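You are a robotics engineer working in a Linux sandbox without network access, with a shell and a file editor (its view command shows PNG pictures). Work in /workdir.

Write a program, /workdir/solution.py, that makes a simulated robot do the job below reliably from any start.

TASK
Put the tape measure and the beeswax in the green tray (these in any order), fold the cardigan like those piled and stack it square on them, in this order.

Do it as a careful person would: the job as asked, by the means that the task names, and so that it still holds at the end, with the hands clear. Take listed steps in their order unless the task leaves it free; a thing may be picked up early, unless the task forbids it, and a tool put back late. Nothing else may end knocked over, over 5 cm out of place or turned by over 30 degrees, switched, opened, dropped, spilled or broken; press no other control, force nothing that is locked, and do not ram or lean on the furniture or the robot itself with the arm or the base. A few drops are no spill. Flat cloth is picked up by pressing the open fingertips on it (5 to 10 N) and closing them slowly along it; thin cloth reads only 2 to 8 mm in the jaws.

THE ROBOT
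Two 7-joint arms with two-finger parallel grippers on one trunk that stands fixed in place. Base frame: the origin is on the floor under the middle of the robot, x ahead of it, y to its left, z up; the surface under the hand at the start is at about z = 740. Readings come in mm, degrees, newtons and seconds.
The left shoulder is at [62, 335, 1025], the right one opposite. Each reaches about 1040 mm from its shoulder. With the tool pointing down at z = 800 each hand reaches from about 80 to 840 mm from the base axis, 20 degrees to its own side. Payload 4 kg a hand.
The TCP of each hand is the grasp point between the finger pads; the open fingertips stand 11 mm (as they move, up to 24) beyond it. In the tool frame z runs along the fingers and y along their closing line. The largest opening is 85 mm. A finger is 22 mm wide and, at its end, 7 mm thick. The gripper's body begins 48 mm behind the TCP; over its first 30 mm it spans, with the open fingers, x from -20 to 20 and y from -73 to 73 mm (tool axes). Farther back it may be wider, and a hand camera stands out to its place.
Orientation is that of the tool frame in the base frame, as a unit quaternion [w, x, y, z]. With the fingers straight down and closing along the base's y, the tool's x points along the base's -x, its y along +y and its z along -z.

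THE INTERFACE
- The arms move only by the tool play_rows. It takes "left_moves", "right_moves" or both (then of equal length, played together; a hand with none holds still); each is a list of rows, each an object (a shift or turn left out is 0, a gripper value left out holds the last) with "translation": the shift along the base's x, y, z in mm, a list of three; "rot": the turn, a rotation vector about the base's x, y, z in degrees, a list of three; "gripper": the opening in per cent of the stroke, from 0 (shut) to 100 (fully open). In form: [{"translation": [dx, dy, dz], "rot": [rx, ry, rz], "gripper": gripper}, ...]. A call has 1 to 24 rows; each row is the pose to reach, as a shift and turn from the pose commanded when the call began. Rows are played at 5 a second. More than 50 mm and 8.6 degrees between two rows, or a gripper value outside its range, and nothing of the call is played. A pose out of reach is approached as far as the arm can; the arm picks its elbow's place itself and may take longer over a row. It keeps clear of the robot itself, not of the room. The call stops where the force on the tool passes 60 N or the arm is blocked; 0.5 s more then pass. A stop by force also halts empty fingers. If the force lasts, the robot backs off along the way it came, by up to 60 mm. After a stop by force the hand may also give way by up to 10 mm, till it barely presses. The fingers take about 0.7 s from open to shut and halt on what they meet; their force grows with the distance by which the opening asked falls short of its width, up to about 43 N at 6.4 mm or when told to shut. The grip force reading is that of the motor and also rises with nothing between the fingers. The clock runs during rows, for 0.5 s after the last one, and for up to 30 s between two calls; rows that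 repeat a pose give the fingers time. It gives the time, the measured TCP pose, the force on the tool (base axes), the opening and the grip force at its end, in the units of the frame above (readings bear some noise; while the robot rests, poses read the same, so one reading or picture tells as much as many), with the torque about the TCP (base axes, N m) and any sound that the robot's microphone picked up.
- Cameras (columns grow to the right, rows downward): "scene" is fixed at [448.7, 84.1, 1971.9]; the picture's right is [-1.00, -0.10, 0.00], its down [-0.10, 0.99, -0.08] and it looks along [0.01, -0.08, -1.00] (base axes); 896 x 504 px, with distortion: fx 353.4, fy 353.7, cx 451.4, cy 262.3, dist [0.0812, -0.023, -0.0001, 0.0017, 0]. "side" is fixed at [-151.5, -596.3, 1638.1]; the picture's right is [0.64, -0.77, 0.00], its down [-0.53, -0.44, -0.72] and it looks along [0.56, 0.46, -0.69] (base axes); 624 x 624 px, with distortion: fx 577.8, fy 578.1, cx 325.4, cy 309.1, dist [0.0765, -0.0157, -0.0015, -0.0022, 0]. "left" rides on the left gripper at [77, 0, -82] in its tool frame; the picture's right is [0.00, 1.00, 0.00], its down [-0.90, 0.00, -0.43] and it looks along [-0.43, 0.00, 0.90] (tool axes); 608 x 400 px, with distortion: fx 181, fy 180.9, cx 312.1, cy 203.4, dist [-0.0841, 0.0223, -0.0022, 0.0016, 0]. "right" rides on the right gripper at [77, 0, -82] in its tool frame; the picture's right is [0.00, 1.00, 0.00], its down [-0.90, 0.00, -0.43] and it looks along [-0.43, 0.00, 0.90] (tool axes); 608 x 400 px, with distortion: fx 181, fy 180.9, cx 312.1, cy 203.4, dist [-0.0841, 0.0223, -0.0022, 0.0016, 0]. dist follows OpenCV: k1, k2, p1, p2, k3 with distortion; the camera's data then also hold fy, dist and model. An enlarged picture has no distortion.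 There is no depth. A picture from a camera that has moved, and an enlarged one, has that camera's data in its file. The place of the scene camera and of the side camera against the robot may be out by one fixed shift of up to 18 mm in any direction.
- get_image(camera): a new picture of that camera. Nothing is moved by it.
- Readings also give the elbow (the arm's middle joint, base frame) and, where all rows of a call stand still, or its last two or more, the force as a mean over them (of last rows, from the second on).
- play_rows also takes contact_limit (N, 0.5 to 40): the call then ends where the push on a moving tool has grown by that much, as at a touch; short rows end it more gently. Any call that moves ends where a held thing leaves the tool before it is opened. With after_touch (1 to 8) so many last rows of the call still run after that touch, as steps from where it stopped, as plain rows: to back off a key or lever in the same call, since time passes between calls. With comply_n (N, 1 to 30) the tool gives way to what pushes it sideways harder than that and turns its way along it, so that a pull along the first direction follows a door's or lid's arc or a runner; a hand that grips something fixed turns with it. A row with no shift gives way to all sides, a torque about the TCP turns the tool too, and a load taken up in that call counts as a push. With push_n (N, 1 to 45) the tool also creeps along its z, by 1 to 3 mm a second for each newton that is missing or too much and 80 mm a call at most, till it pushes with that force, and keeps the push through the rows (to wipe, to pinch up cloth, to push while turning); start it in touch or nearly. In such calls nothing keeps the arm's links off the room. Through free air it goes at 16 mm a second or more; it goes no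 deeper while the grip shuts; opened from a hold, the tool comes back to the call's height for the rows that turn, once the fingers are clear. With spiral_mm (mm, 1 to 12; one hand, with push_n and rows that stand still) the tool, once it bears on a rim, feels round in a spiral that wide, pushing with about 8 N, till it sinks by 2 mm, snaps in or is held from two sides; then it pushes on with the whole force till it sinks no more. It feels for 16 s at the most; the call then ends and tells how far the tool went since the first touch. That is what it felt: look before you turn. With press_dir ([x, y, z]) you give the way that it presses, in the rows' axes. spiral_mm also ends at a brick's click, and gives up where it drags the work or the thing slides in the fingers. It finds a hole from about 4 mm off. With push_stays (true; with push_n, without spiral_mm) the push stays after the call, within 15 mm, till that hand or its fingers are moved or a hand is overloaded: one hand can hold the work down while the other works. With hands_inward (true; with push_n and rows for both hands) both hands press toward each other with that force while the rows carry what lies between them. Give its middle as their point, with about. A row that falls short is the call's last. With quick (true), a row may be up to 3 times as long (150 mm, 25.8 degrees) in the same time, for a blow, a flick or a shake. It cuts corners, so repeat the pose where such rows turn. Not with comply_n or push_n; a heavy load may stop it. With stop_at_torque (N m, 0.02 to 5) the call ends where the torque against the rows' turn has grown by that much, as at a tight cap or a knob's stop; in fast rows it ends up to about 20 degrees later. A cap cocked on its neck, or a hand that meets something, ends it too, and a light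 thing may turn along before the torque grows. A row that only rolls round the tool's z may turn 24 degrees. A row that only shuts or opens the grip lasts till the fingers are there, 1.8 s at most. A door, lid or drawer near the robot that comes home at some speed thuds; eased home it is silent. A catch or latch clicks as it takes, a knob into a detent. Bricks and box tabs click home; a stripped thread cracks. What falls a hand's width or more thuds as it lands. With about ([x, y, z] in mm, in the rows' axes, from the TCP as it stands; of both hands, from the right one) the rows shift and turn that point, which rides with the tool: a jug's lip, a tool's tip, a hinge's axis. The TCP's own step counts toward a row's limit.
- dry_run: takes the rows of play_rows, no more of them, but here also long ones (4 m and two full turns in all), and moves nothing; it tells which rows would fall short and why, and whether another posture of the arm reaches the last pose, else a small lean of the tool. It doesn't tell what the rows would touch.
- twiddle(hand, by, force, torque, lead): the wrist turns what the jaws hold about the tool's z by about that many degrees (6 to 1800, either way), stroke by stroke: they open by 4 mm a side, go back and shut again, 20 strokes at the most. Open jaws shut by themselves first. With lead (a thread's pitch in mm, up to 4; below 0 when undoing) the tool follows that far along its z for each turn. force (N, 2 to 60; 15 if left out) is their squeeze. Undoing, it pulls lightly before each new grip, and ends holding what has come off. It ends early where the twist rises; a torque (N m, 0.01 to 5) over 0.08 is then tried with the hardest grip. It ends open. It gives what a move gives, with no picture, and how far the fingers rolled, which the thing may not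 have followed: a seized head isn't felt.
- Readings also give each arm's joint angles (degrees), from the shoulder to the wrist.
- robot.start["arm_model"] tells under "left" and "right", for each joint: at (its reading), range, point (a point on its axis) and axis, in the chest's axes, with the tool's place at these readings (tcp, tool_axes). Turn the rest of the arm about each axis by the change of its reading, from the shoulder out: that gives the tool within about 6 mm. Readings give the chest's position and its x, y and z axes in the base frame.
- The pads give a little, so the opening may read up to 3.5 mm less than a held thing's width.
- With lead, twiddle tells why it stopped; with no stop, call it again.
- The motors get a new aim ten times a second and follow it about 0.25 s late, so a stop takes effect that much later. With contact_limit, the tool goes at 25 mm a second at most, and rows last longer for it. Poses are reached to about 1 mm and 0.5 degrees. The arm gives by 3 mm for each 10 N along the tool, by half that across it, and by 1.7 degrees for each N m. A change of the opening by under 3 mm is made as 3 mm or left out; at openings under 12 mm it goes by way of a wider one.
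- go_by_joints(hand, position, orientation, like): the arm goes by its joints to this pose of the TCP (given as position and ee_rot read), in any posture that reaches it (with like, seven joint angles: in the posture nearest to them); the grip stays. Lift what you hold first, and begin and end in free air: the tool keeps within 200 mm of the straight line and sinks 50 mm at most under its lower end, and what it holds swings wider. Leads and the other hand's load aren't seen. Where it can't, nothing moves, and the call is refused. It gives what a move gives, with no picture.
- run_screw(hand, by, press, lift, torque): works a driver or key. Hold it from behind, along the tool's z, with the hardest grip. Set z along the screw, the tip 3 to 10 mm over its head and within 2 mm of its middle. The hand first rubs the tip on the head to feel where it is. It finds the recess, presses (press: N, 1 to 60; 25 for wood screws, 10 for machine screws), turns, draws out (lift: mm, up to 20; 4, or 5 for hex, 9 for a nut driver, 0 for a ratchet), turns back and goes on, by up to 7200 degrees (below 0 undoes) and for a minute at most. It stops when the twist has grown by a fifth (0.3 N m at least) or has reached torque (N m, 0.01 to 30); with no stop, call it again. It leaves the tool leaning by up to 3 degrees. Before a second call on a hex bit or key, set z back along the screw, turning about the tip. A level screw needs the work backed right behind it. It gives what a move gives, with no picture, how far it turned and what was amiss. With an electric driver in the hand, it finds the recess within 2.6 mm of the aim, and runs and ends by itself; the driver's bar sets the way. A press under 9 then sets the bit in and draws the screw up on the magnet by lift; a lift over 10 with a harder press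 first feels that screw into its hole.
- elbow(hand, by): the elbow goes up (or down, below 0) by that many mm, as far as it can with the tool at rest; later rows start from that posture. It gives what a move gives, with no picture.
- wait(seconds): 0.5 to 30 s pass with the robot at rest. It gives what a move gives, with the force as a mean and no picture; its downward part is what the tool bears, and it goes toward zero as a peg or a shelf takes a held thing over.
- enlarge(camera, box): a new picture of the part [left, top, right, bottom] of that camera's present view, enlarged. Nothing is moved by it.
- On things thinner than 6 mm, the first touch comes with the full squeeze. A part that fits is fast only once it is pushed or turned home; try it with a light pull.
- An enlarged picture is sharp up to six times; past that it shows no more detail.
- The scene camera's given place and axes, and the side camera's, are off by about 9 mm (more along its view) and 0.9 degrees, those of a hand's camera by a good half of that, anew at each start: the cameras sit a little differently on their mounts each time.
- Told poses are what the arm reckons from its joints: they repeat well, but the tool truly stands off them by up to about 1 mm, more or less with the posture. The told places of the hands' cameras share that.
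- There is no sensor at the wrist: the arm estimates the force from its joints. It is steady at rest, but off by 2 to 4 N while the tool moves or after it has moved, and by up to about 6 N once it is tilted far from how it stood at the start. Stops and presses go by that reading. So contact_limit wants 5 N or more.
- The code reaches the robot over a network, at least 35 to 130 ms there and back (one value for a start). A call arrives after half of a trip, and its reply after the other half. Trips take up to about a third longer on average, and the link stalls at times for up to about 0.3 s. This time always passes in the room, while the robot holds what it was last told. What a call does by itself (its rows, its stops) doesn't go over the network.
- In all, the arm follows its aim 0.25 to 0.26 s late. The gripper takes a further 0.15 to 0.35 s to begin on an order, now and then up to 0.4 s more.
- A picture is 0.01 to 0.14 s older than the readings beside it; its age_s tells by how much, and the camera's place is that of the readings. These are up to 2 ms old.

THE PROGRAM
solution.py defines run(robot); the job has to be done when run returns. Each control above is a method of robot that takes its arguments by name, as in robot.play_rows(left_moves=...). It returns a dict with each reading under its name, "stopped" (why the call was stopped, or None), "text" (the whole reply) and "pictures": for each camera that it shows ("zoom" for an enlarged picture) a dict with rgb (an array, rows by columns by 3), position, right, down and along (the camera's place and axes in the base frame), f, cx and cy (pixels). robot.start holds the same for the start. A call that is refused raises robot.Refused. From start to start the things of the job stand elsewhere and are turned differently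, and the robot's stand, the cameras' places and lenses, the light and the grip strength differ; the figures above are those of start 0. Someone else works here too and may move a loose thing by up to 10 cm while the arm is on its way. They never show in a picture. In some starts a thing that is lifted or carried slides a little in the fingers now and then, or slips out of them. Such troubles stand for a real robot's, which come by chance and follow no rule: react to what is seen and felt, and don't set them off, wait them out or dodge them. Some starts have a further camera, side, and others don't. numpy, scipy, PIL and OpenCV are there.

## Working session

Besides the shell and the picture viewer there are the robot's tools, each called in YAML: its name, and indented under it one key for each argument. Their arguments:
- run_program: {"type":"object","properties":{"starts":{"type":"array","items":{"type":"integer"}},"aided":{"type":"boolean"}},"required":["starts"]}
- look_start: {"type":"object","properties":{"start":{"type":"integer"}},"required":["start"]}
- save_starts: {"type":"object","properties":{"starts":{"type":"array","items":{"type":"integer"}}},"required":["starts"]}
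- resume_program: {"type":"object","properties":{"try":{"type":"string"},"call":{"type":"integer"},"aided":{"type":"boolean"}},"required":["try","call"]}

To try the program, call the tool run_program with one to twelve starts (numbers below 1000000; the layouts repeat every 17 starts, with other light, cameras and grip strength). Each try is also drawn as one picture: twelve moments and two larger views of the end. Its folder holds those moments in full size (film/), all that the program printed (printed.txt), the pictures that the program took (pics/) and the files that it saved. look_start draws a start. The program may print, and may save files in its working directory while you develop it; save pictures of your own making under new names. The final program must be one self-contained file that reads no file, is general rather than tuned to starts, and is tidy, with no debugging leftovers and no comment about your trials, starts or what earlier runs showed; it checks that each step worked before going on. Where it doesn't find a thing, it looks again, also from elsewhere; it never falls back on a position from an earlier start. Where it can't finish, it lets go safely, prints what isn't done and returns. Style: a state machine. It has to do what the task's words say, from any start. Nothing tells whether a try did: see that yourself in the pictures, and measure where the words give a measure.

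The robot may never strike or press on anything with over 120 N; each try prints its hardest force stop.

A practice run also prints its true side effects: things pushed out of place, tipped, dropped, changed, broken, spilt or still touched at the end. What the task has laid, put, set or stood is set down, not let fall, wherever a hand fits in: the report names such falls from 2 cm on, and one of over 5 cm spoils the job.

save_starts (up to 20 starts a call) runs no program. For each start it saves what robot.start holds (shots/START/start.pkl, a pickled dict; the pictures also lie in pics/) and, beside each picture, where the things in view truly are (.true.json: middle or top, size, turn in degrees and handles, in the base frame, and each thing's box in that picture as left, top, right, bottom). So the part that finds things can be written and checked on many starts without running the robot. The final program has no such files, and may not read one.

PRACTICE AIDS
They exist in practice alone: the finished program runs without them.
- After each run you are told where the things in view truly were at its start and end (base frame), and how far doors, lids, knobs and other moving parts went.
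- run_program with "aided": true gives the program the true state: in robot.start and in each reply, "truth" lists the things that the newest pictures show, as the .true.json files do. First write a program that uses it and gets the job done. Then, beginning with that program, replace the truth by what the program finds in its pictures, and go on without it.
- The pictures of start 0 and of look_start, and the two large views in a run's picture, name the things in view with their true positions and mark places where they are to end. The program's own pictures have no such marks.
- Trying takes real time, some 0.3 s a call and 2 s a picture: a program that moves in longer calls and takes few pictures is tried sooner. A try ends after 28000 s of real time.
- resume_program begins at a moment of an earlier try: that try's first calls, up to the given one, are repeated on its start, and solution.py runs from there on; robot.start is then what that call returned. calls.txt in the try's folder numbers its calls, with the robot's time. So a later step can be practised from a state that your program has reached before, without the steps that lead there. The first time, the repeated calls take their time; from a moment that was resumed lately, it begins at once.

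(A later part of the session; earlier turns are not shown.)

View /workdir/tmp/a.png

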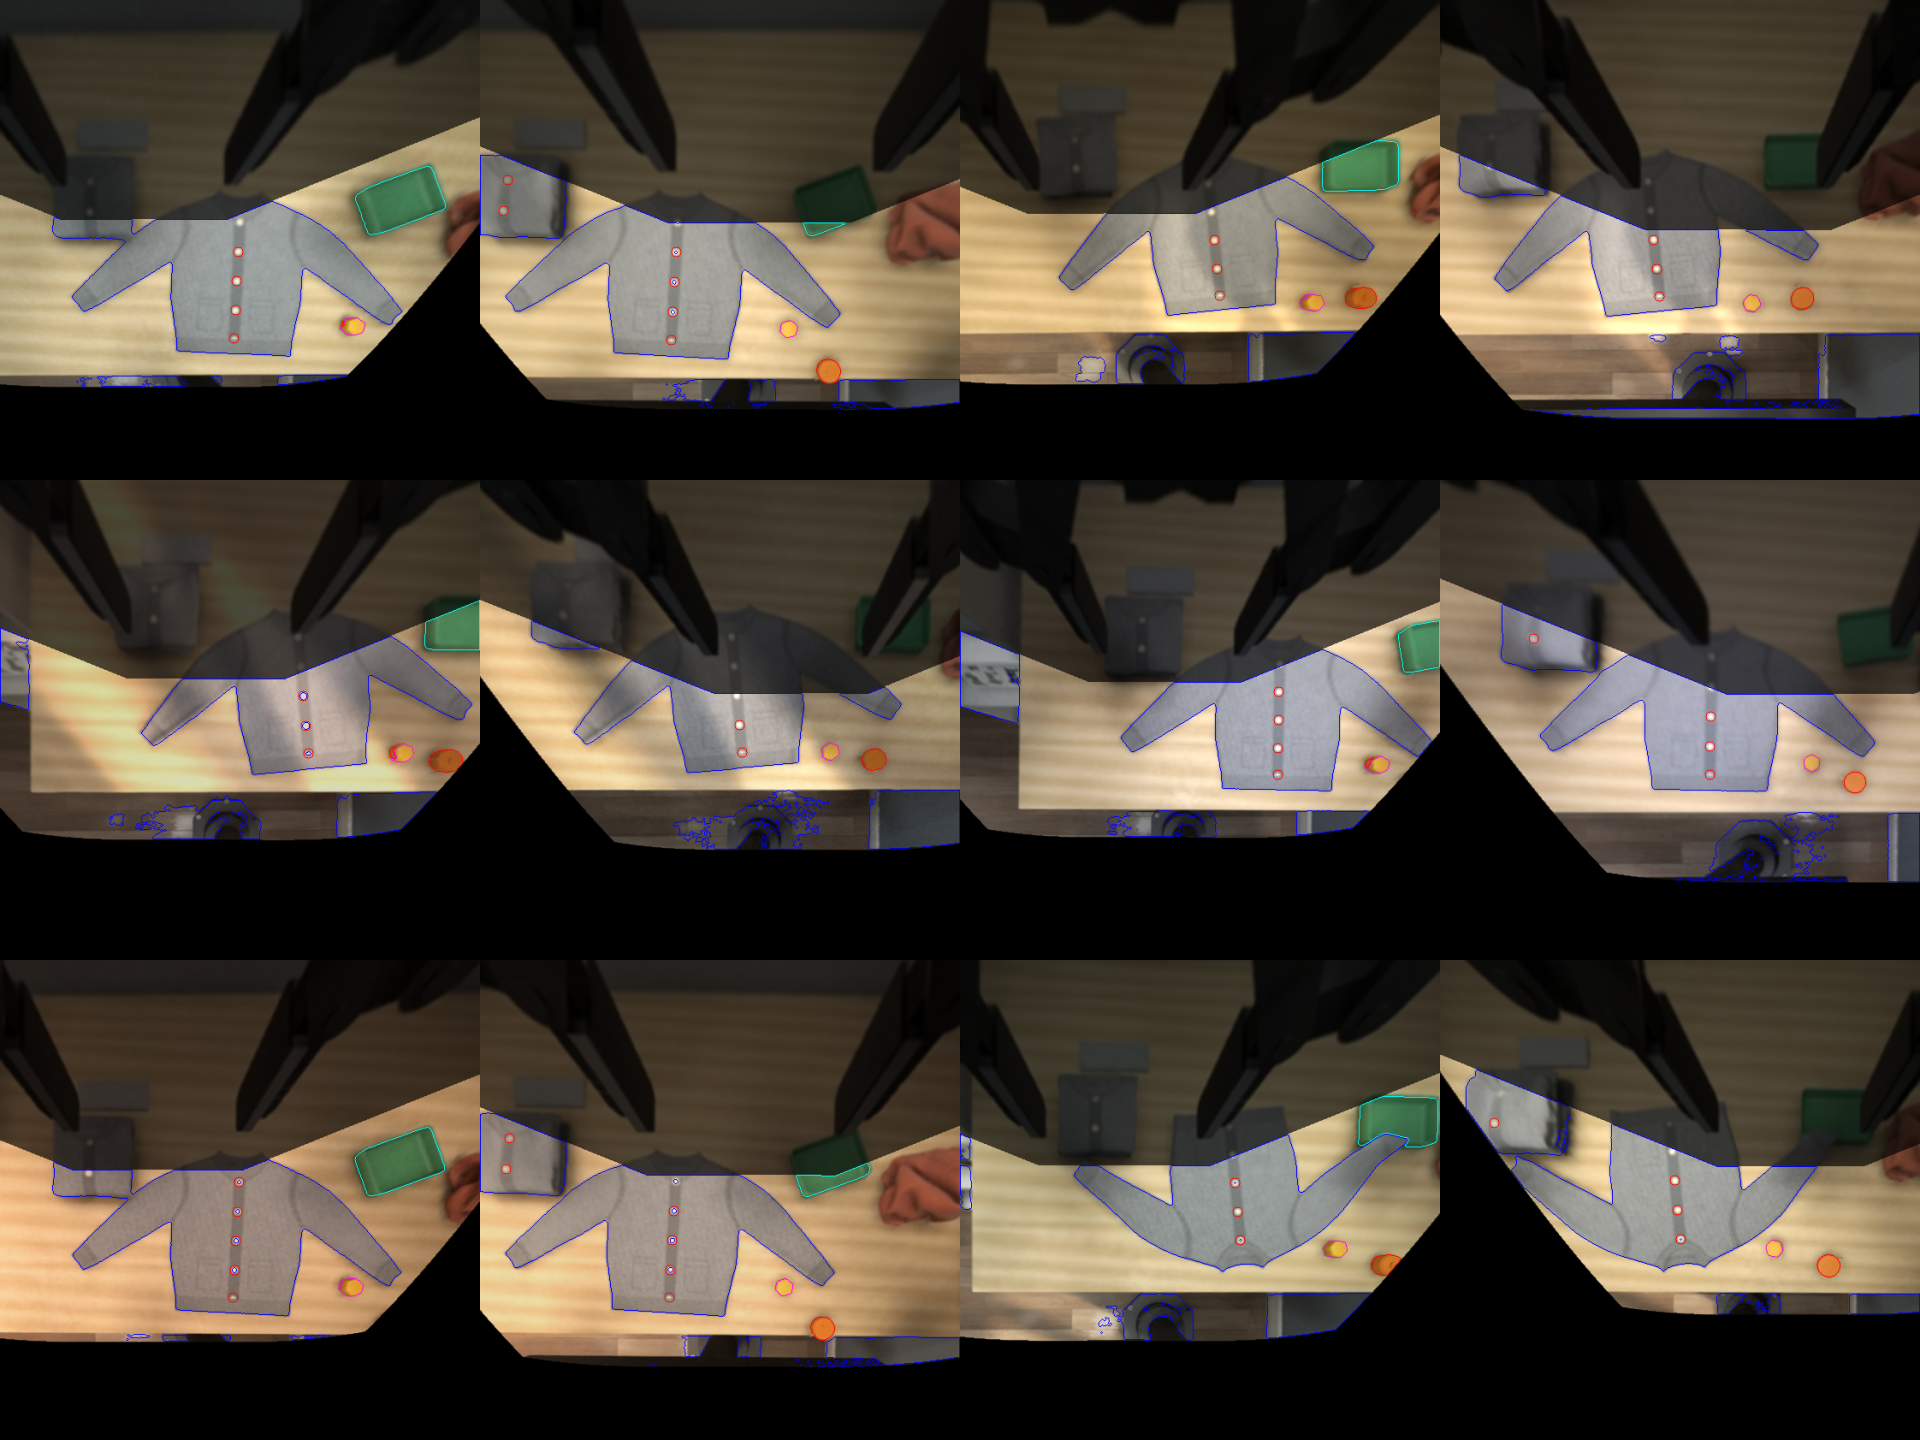

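```bash
cd /workdir; ls; ls runs; ls src dev tmp; cat src/a_base.py
```

```text
dev
pics
runs
shots
solution.py
src
start0
tmp
002_start4
003_start1
003_start15
003_start4
004_start4
005_start1
005_start13
005_start15
005_start4
005_start7
006_start1
006_start13
006_start15
006_start4
007_start4
008_start4
009_start4
010_start4
011_start4
012_start4
013_start4
dev:
e1.py
e10.py
e2.py
e3.py
e4.py
e5.py
e6.py
e7.py
e8.py
e9.py
lib.py

src:
a_base.py
b_eyes.py

tmp:
a.png
b.png
col.py
col2.py
fin.py
geo.py
m0.png
m1.png
m2.png
mont.py
t1.py
tops.py
"""Puts the tape measure and the beeswax in the tray, folds the cardigan and stacks it on the pile.

Everything is found with the two hand cameras. The cardigan is laid on its face, its sleeves and
sides are folded in, its collar half is folded over the hem half, and both hands lay the packet on
the pile. Lengths are in mm and angles in degrees, in the base frame.
"""
from collections import Counter, namedtuple

import cv2
import numpy as np
from scipy import ndimage
from scipy.optimize import least_squares
from scipy.spatial.transform import Rotation as Rot

TABLE = 740.0
HANDS = ("left", "right")
SIDE = {"left": 1, "right": -1}
OTHER = {"left": "right", "right": "left"}
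SHOULDER = {hand: np.array([62.0, 335.0 * SIDE[hand], 1025.0]) for hand in HANDS}
X, Y, Z = np.eye(3)
STROKE = 85.0  # the jaws' widest opening
TIP = 22.0  # from the TCP to the fingertips; all places of a hand are those of its tips
WRIST = 332.0  # from the fingertips back to the middle of the wrist
NEAR, FAR = 268.0, 705.0  # how near to the shoulder and how far from it the wrist can be
HELD = 0.9  # jaws that read more than this have cloth between them

Way = namedtuple("Way", "tip rot opening", defaults=(None,))


class Trouble(Exception):
    """A step did not work."""


# ---------------------------------------------------------------- geometry

def unit(vector):
    return np.asarray(vector, float) / max(np.linalg.norm(vector), 1e-9)


def at(place, z):
    return np.array([place[0], place[1], z], float)


def level(heading):
    """The level unit vector at this angle from the base's x."""
    return np.array([np.cos(np.radians(heading)), np.sin(np.radians(heading)), 0.0])


def heading_of(vector):
    return float(np.degrees(np.arctan2(vector[1], vector[0])))


def wrap(angle, period=360.0):
    return (angle + period / 2) % period - period / 2


def about(axis, angle):
    return Rot.from_rotvec(np.radians(angle) * unit(axis))


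def upright(yaw):
    """Fingers straight down, closing along yaw + 90, with the camera toward yaw + 180."""
    return about(Z, yaw) * about(Y, 180)


def leaning(direction, angle):
    """The turn that swings the fingers from straight down toward a level direction."""
    return about(np.cross(-Z, direction), angle)


def lean_and_yaw(hand, rot):
    """Splits an orientation into a lean and a yaw, counted the way this wrist can turn."""
    fingers = rot.apply(Z)
    lean = unit(np.cross(-Z, fingers)) * np.arccos(np.clip(-fingers[2], -1, 1))
    yaw = heading_of(-(Rot.from_rotvec(-lean) * rot).apply(X))
    return lean, 120 * SIDE[hand] + wrap(yaw - 120 * SIDE[hand])


def within_reach(hand, tip, rot, margin=0.0):
    """The orientation nearest to rot that keeps the wrist within the arm's reach."""
    back, home = -rot.apply(Z), SHOULDER[hand] - tip
    gap = np.linalg.norm(home)
    limits = [np.arccos(np.clip((gap ** 2 + WRIST ** 2 - span ** 2) / (2 * gap * WRIST), -1, 1))
              for span in (NEAR + margin, FAR - margin)]
    angle = np.arccos(np.clip(back @ home / gap, -1, 1))
    return about(np.cross(home, back), np.degrees(np.clip(angle, *limits) - angle)) * rot


def level_reach(hand, tip, rot):
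    """Leans about the closing line as far as the reach needs, so the fingertips stay level."""
    def cost(lean):
        leant = about(rot.apply(Y), lean) * rot
        rest = (within_reach(hand, tip, leant, 8) * leant.inv()).magnitude()
        return abs(lean) + 5 * np.degrees(rest)

    lean = min(range(-30, 31, 2), key=cost)
    return within_reach(hand, tip, about(rot.apply(Y), lean) * rot)


class Frame:
    """A place and a heading on the table: u runs ahead, v to the left."""

    def __init__(self, origin, heading):
        self.origin, self.heading = at(origin, 0), heading
        self.u, self.v = level(heading), level(heading + 90)

    def point(self, u, v, z=TABLE):
        return self.origin + u * self.u + v * self.v + z * Z

    def local(self, points):
        shifted = np.asarray(points, float)[..., :2] - self.origin[:2]
        return shifted @ self.u[:2], shifted @ self.v[:2]


def extent(along, across, middle, half_width):
    """The least and the greatest value of along, in the band where across is near middle."""
    band = along[np.abs(across - middle) <= half_width]
    if len(band) < 4:
        raise Trouble("there is no cloth where it should be")
    return band.min(), band.max()


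# ---------------------------------------------------------------- the arms

class Arms:
    """Moves the hands by the places of their fingertips."""

    def __init__(self, robot):
        self.robot, self.reading = robot, robot.start

    def rot(self, hand):
        w, x, y, z = self.reading[hand + "_ee_rot"]
        return Rot.from_quat([x, y, z, w])

    def tip(self, hand):
        return np.array(self.reading[hand + "_position"]) + self.rot(hand).apply(TIP * Z)

    def width(self, hand):
        return self.reading[hand + "_gripper_width"]

    def shifted(self, hand, shift, opening=None):
        return Way(self.tip(hand) + shift, self.rot(hand), opening)

    def move(self, ways, step=46.0, **options):
        """Goes through each hand's list of ways; tells whether a touch ended the move."""
        rows = self._rows(ways, step)
        count = len(next(iter(rows.values())))
        for part in np.array_split(np.arange(count), -(-count // 24)):
            if self._play({hand: [rows[hand][i] for i in part] for hand in rows}, **options):
                return True
        for hand, (*_, last) in rows.items():
            turn = np.degrees((last.rot * self.rot(hand).inv()).magnitude())
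            if np.linalg.norm(last.tip - self.tip(hand)) > 15 or turn > 12:
                raise Trouble(f"the {hand} hand fell short of {last.tip.round()}")
        return False

    def grip(self, openings):
        self._play({hand: [self.shifted(hand, 0, opening)] for hand, opening in openings.items()})

    def pinch(self, inward, opening):
        """Presses the open fingertips on cloth and shuts them, the outer toward the inner one."""
        shut = [0, 0, 1 / 6, 2 / 6, 3 / 6, 4 / 6, 5 / 6, 1, 1, 1]
        self._play({hand: [self.shifted(hand, 0.42 * opening * k * way, opening * (1 - k))
                           for k in shut] for hand, way in inward.items()}, push_n=7)
        return all(self.width(hand) > HELD for hand in inward)

    def unpinch(self, outward, opening):
        """A pinch in reverse, which spreads the gathered cloth again."""
        self._play({hand: [self.shifted(hand, 0.42 * opening * k * way, opening * k)
                           for k in (0.2, 0.4, 0.6, 0.8, 1, 1)] for hand, way in outward.items()})

    def _rows(self, ways, step):
        rows = {hand: [Way(self.tip(hand), self.rot(hand))] for hand in ways}
        begins = {hand: rows[hand][0] for hand in ways}
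        for ends in zip(*ways.values()):
            ends = dict(zip(ways, ends))
            count = max(1, *(int(np.ceil(np.linalg.norm(ends[hand].tip - begins[hand].tip) / step))
                             for hand in ways))
            while True:
                leg = {hand: self._leg(hand, begins[hand], ends[hand], count) for hand in ways}
                over = max(self._stride([rows[hand][-1]] + leg[hand]) for hand in ways)
                if over <= 1:
                    break
                if count > 200:
                    raise Trouble("no smooth way was found for the arm")
                count = max(count + 1, int(count * over))
            for hand in ways:
                rows[hand] += leg[hand]
            begins = ends
        return {hand: rows[hand][1:] for hand in ways}

    @staticmethod
    def _leg(hand, begin, end, count):
        (lean0, yaw0), (lean1, yaw1) = lean_and_yaw(hand, begin.rot), lean_and_yaw(hand, end.rot)
        leg = []
        for k in np.arange(1, count + 1) / count:
            tip = begin.tip + k * (end.tip - begin.tip)
            rot = Rot.from_rotvec(lean0 + k * (lean1 - lean0)) * upright(yaw0 + k * (yaw1 - yaw0))
            leg.append(Way(tip, within_reach(hand, tip, rot), end.opening))
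        return leg

    @staticmethod
    def _stride(rows):
        """The longest step between these rows, as a share of what a row may have."""
        rots = Rot.concatenate([row.rot for row in rows])
        places = np.array([row.tip for row in rows]) - rots.apply(TIP * Z)
        return max(np.linalg.norm(np.diff(places, axis=0), axis=1).max() / 48.5,
                   np.degrees((rots[1:] * rots[:-1].inv()).magnitude()).max() / 8.3)

    def _play(self, rows, **options):
        for hand, ways in rows.items():
            place, back = np.array(self.reading[hand + "_position"]), self.rot(hand).inv()
            options[hand + "_moves"] = moves = []
            for way in ways:
                moves.append({"translation": (way.tip - way.rot.apply(TIP * Z) - place).tolist(),
                              "rot": np.degrees((way.rot * back).as_rotvec()).tolist()})
                if way.opening is not None:
                    moves[-1]["gripper"] = float(np.clip(100 * way.opening / STROKE, 0, 100))
        self.reading = self.robot.play_rows(**options)
        stopped = self.reading["stopped"]
        if stopped and "contact_limit" not in options:
            raise Trouble(f"the arm was stopped: {stopped}")
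        return bool(stopped)
```

```bash
cd /workdir; cat src/b_eyes.py
```

```text
# ---------------------------------------------------------------- seeing

class Camera:
    """A hand camera's picture, with the camera's pose corrected by how it sits on its mount."""

    def __init__(self, picture, opening, mount=(0.0,) * 6):
        self.picture, self.opening = picture, opening
        told = np.array([picture["right"], picture["down"], picture["along"]], float).T
        self.axes = told @ Rot.from_rotvec(np.radians(mount[3:])).as_matrix()
        self.place = np.array(picture["position"], float) + told @ np.array(mount[:3])

    def slopes(self, points):
        """The rays to points, as their right and down parts for each unit along the view."""
        rays = (np.asarray(points, float) - self.place) @ self.axes
        depth = np.maximum(rays[..., 2], 1e-3)
        return rays[..., 0] / depth, rays[..., 1] / depth

    def pixels(self, x, y):
        picture = self.picture
        k1, k2, p1, p2, k3 = picture.get("dist", (0,) * 5)
        r2 = x * x + y * y
        scale = 1 + r2 * (k1 + r2 * (k2 + r2 * k3))
        column = x * scale + 2 * p1 * x * y + p2 * (r2 + 2 * x * x)
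        row = y * scale + 2 * p2 * x * y + p1 * (r2 + 2 * y * y)
        return (picture["cx"] + picture["f"] * column,
                picture["cy"] + picture.get("fy", picture["f"]) * row)

    def on_fingers(self, x, y):
        """Which rays meet the camera's own gripper."""
        toward = np.maximum(0.43 + 0.9 * y, 1e-3)
        short = 112 - 63 * (0.9 - 0.43 * y) / toward
        aside = np.abs(63 * x / toward)
        return (short > 0) & (aside < self.opening / 2 + 14 + 0.9 * short)


class View:
    """A picture redrawn as a plan of the level z, with its colours told from the table's."""

    def __init__(self, camera, z, centre, radius, cell=1.5):
        self.camera, self.z, self.cell = camera, z, cell
        steps = np.arange(-radius, radius + cell, cell)
        self.grid = np.stack(np.meshgrid(centre[0] + steps, centre[1] + steps, indexing="ij"), -1)
        x, y = camera.slopes(np.dstack([self.grid, np.full(self.grid.shape[:2], z)]))
        x, y = np.clip(x, -4, 4), np.clip(y, -4, 4)
        columns, rows = (part.astype(np.float32) for part in camera.pixels(x, y))
        photo = np.ascontiguousarray(camera.picture["rgb"], np.float32)
        self.seen = ((columns > 1) & (columns < photo.shape[1] - 2) & (rows > 1)
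                     & (rows < photo.shape[0] - 2) & ~camera.on_fingers(x, y))
        self.rgb = cv2.remap(cv2.GaussianBlur(photo, (0, 0), 0.7), columns, rows, cv2.INTER_LINEAR)
        red, green, blue = np.log(self.rgb + 4).transpose(2, 0, 1)
        red, yellow = red - green, green - blue
        wood = (self.seen & (np.abs(red - 0.13) < 0.19) & (np.abs(yellow - 0.27) < 0.15)
                & (green > 4.4))
        if wood.sum() < 100:
            raise Trouble("the table is not in view")
        self.red, self.yellow, self.light = (part - np.median(part[wood])
                                             for part in (red, yellow, green))

    def colour(self, name):
        red, yellow, light = self.red, self.yellow, self.light
        glare = self.rgb[..., 0] > 243
        if name == "grey":
            mask = (yellow + 0.2 * red < -0.145) & (red > -0.36) & ~glare
        elif name == "orange":
            mask = (red > 0.24) & (yellow > 0.16) & (light > -1.3)
        elif name == "yellow":
            mask = (np.abs(red - 0.05) < 0.19) & (yellow > 0.27) & (light > -0.9)
        elif name == "green":
            mask = (red < -0.36) & (yellow > -0.12)
        else:
            mask = (np.abs(red + 0.02) < 0.17) & (np.abs(yellow) < 0.13) & (light > -0.8)
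            mask |= glare & (np.abs(red) < 0.24) & (yellow < 0.2)
        return mask & self.seen

    def disc(self, diameter):
        size = int(diameter / self.cell) | 1
        return cv2.getStructuringElement(cv2.MORPH_ELLIPSE, (size, size))

    def blobs(self, name, least_width=4.5):
        """The patches of a colour, as masks, the largest first."""
        mask = cv2.morphologyEx(self.colour(name).astype(np.uint8), cv2.MORPH_OPEN,
                                self.disc(least_width))
        _, labels, stats, _ = cv2.connectedComponentsWithStats(mask, connectivity=4)
        order = 1 + np.argsort(-stats[1:, cv2.CC_STAT_AREA])
        return [labels == label for label in order[:12]]

    def area(self, mask):
        return mask.sum() * self.cell ** 2

    def whole(self, mask):
        """Whether a patch lies wholly in view."""
        rim = ndimage.binary_dilation(mask, iterations=2)
        return rim[1:-1, 1:-1].sum() == rim.sum() and bool(self.seen[rim].all())

    def sample(self, values, points):
        index = (np.asarray(points, float)[..., :2] - self.grid[0, 0]) / self.cell
        return ndimage.map_coordinates(values.astype(np.float32), np.moveaxis(index, -1, 0), order=1)

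    def cloth(self, near, least_width=4.5):
        """The points of the piece of grey cloth that covers most of the area round a place."""
        close = np.linalg.norm(self.grid - near[:2], axis=-1) < 70
        piece = max(self.blobs("grey"), key=lambda mask: (mask & close).sum(), default=None)
        if piece is None or self.area(piece & close) < 1500:
            raise Trouble("there is no cloth where it should be")
        piece = cv2.morphologyEx(ndimage.binary_fill_holes(piece).astype(np.uint8), cv2.MORPH_OPEN,
                                 self.disc(least_width), borderValue=0)
        labels, count = ndimage.label(piece)
        if count == 0:
            raise Trouble("the cloth is too narrow")
        best = 1 + np.argmax(ndimage.sum(close, labels, range(1, count + 1)))
        return self.grid[labels == best]

    def buttons(self):
        """The middles of the small bright spots that lie on grey cloth."""
        spot, ground = (cv2.GaussianBlur(self.light, (0, 0), size / self.cell) for size in (3, 11))
        rise = spot - ground
        peaks = (rise > 0.13) & (rise == cv2.dilate(rise, self.disc(30))) & self.seen
        grey, ring = self.colour("grey"), np.array([level(a)[:2] for a in range(0, 360, 20)])
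        found = []
        for i, j in np.argwhere(peaks):
            place, reach = self.grid[i, j], int(12 / self.cell)
            around = self.sample(self.light, place + 14 * ring)
            if (spot[i, j] - around.max() < 0.13 or min(i, j) < reach
                    or self.sample(grey, place + 20 * ring).mean() < 0.85):
                continue
            window = np.s_[i - reach:i + reach + 1, j - reach:j + reach + 1]
            weight = np.maximum(self.light[window] - (spot[i, j] + np.median(around)) / 2, 0)
            found.append(np.tensordot(weight, self.grid[window], 2) / weight.sum())
        return np.array(found).reshape(-1, 2)


def button_row(buttons):
    """The longest row of buttons: evenly spaced and in a line."""
    best = buttons[:0]
    for first in buttons:
        for second in buttons:
            if not 50 < np.linalg.norm(second - first) < 90:
                continue
            row = [first, second]
            while True:
                misses = np.linalg.norm(buttons - (2 * row[-1] - row[-2]), axis=1)
                if misses.min() > 14:
                    break
                row.append(buttons[misses.argmin()])
            if len(row) > len(best):
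                best = np.array(row)
    return best


def rectangle(points, heading=0.0):
    """The smallest rectangle round points: its frame, nearest to heading, its length and width."""
    turn = cv2.minAreaRect(points.astype(np.float32))[2]
    frame = Frame((0, 0), heading + wrap(turn - heading, 90))
    u, v = frame.local(points)
    middle = frame.point((u.min() + u.max()) / 2, (v.min() + v.max()) / 2)
    return Frame(middle, frame.heading), np.ptp(u), np.ptp(v)


class Eyes:
    """Takes pictures with the hand cameras and knows how these sit on their mounts."""

    def __init__(self, arms):
        self.arms = arms
        self.mounts = {hand: np.zeros(6) for hand in HANDS}

    def shoot(self, hand):
        picture = self.arms.robot.get_image(camera=hand)["pictures"][hand]
        return Camera(picture, self.arms.width(hand), self.mounts[hand])

    @staticmethod
    def post(place, yaw, height):
        """The way from which a hand's camera has a place in the middle of its free view."""
        return Way(at(place, TABLE + height) + 57 * level(yaw), upright(yaw))

    def look(self, hand, place, z, yaw=90, height=270, radius=300):
        self.arms.move({hand: [self.post(place, SIDE[hand] * yaw, height)]})
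        return View(self.shoot(hand), z, place, radius)

    def calibrate(self, views, marks):
        """Finds the mounts for which all (hand, view) pairs agree on the buttons near marks."""
        sights = []
        for hand, view in views:
            buttons = view.buttons()
            gaps = np.linalg.norm(buttons[:, None] - marks[None], axis=-1)
            rows, columns = np.nonzero(gaps < 28)
            if len(rows):
                spots = np.column_stack([buttons[rows], np.full(len(rows), view.z)])
                sights.append((hand, view.camera.picture, columns, view.camera.slopes(spots)))
        counts = Counter(hand for hand, _, columns, _ in sights if len(columns) >= 2)
        if min(counts[hand] for hand in HANDS) < 3:
            raise Trouble("too few pictures show the buttons")

        def misfit(values):
            mounts, places = dict(zip(HANDS, values[:12].reshape(2, 6))), values[12:].reshape(-1, 3)
            parts = [values[:12] / np.tile([4, 4, 5, 0.45, 0.45, 0.45], 2),
                     (places[:, 2] - TABLE - 5) / 2, (places[:, :2] - marks).ravel() / 50]
            for hand, picture, columns, seen in sights:
                slopes = Camera(picture, 0, mounts[hand]).slopes(places[columns])
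                parts.append(np.subtract(slopes, seen).ravel() / 0.002)
            return np.concatenate(parts)

        start = np.concatenate([np.zeros(12), *(at(mark, TABLE + 5) for mark in marks)])
        fit = least_squares(misfit, start, loss="soft_l1", f_scale=2, max_nfev=40)
        self.mounts = dict(zip(HANDS, fit.x[:12].reshape(2, 6)))
```

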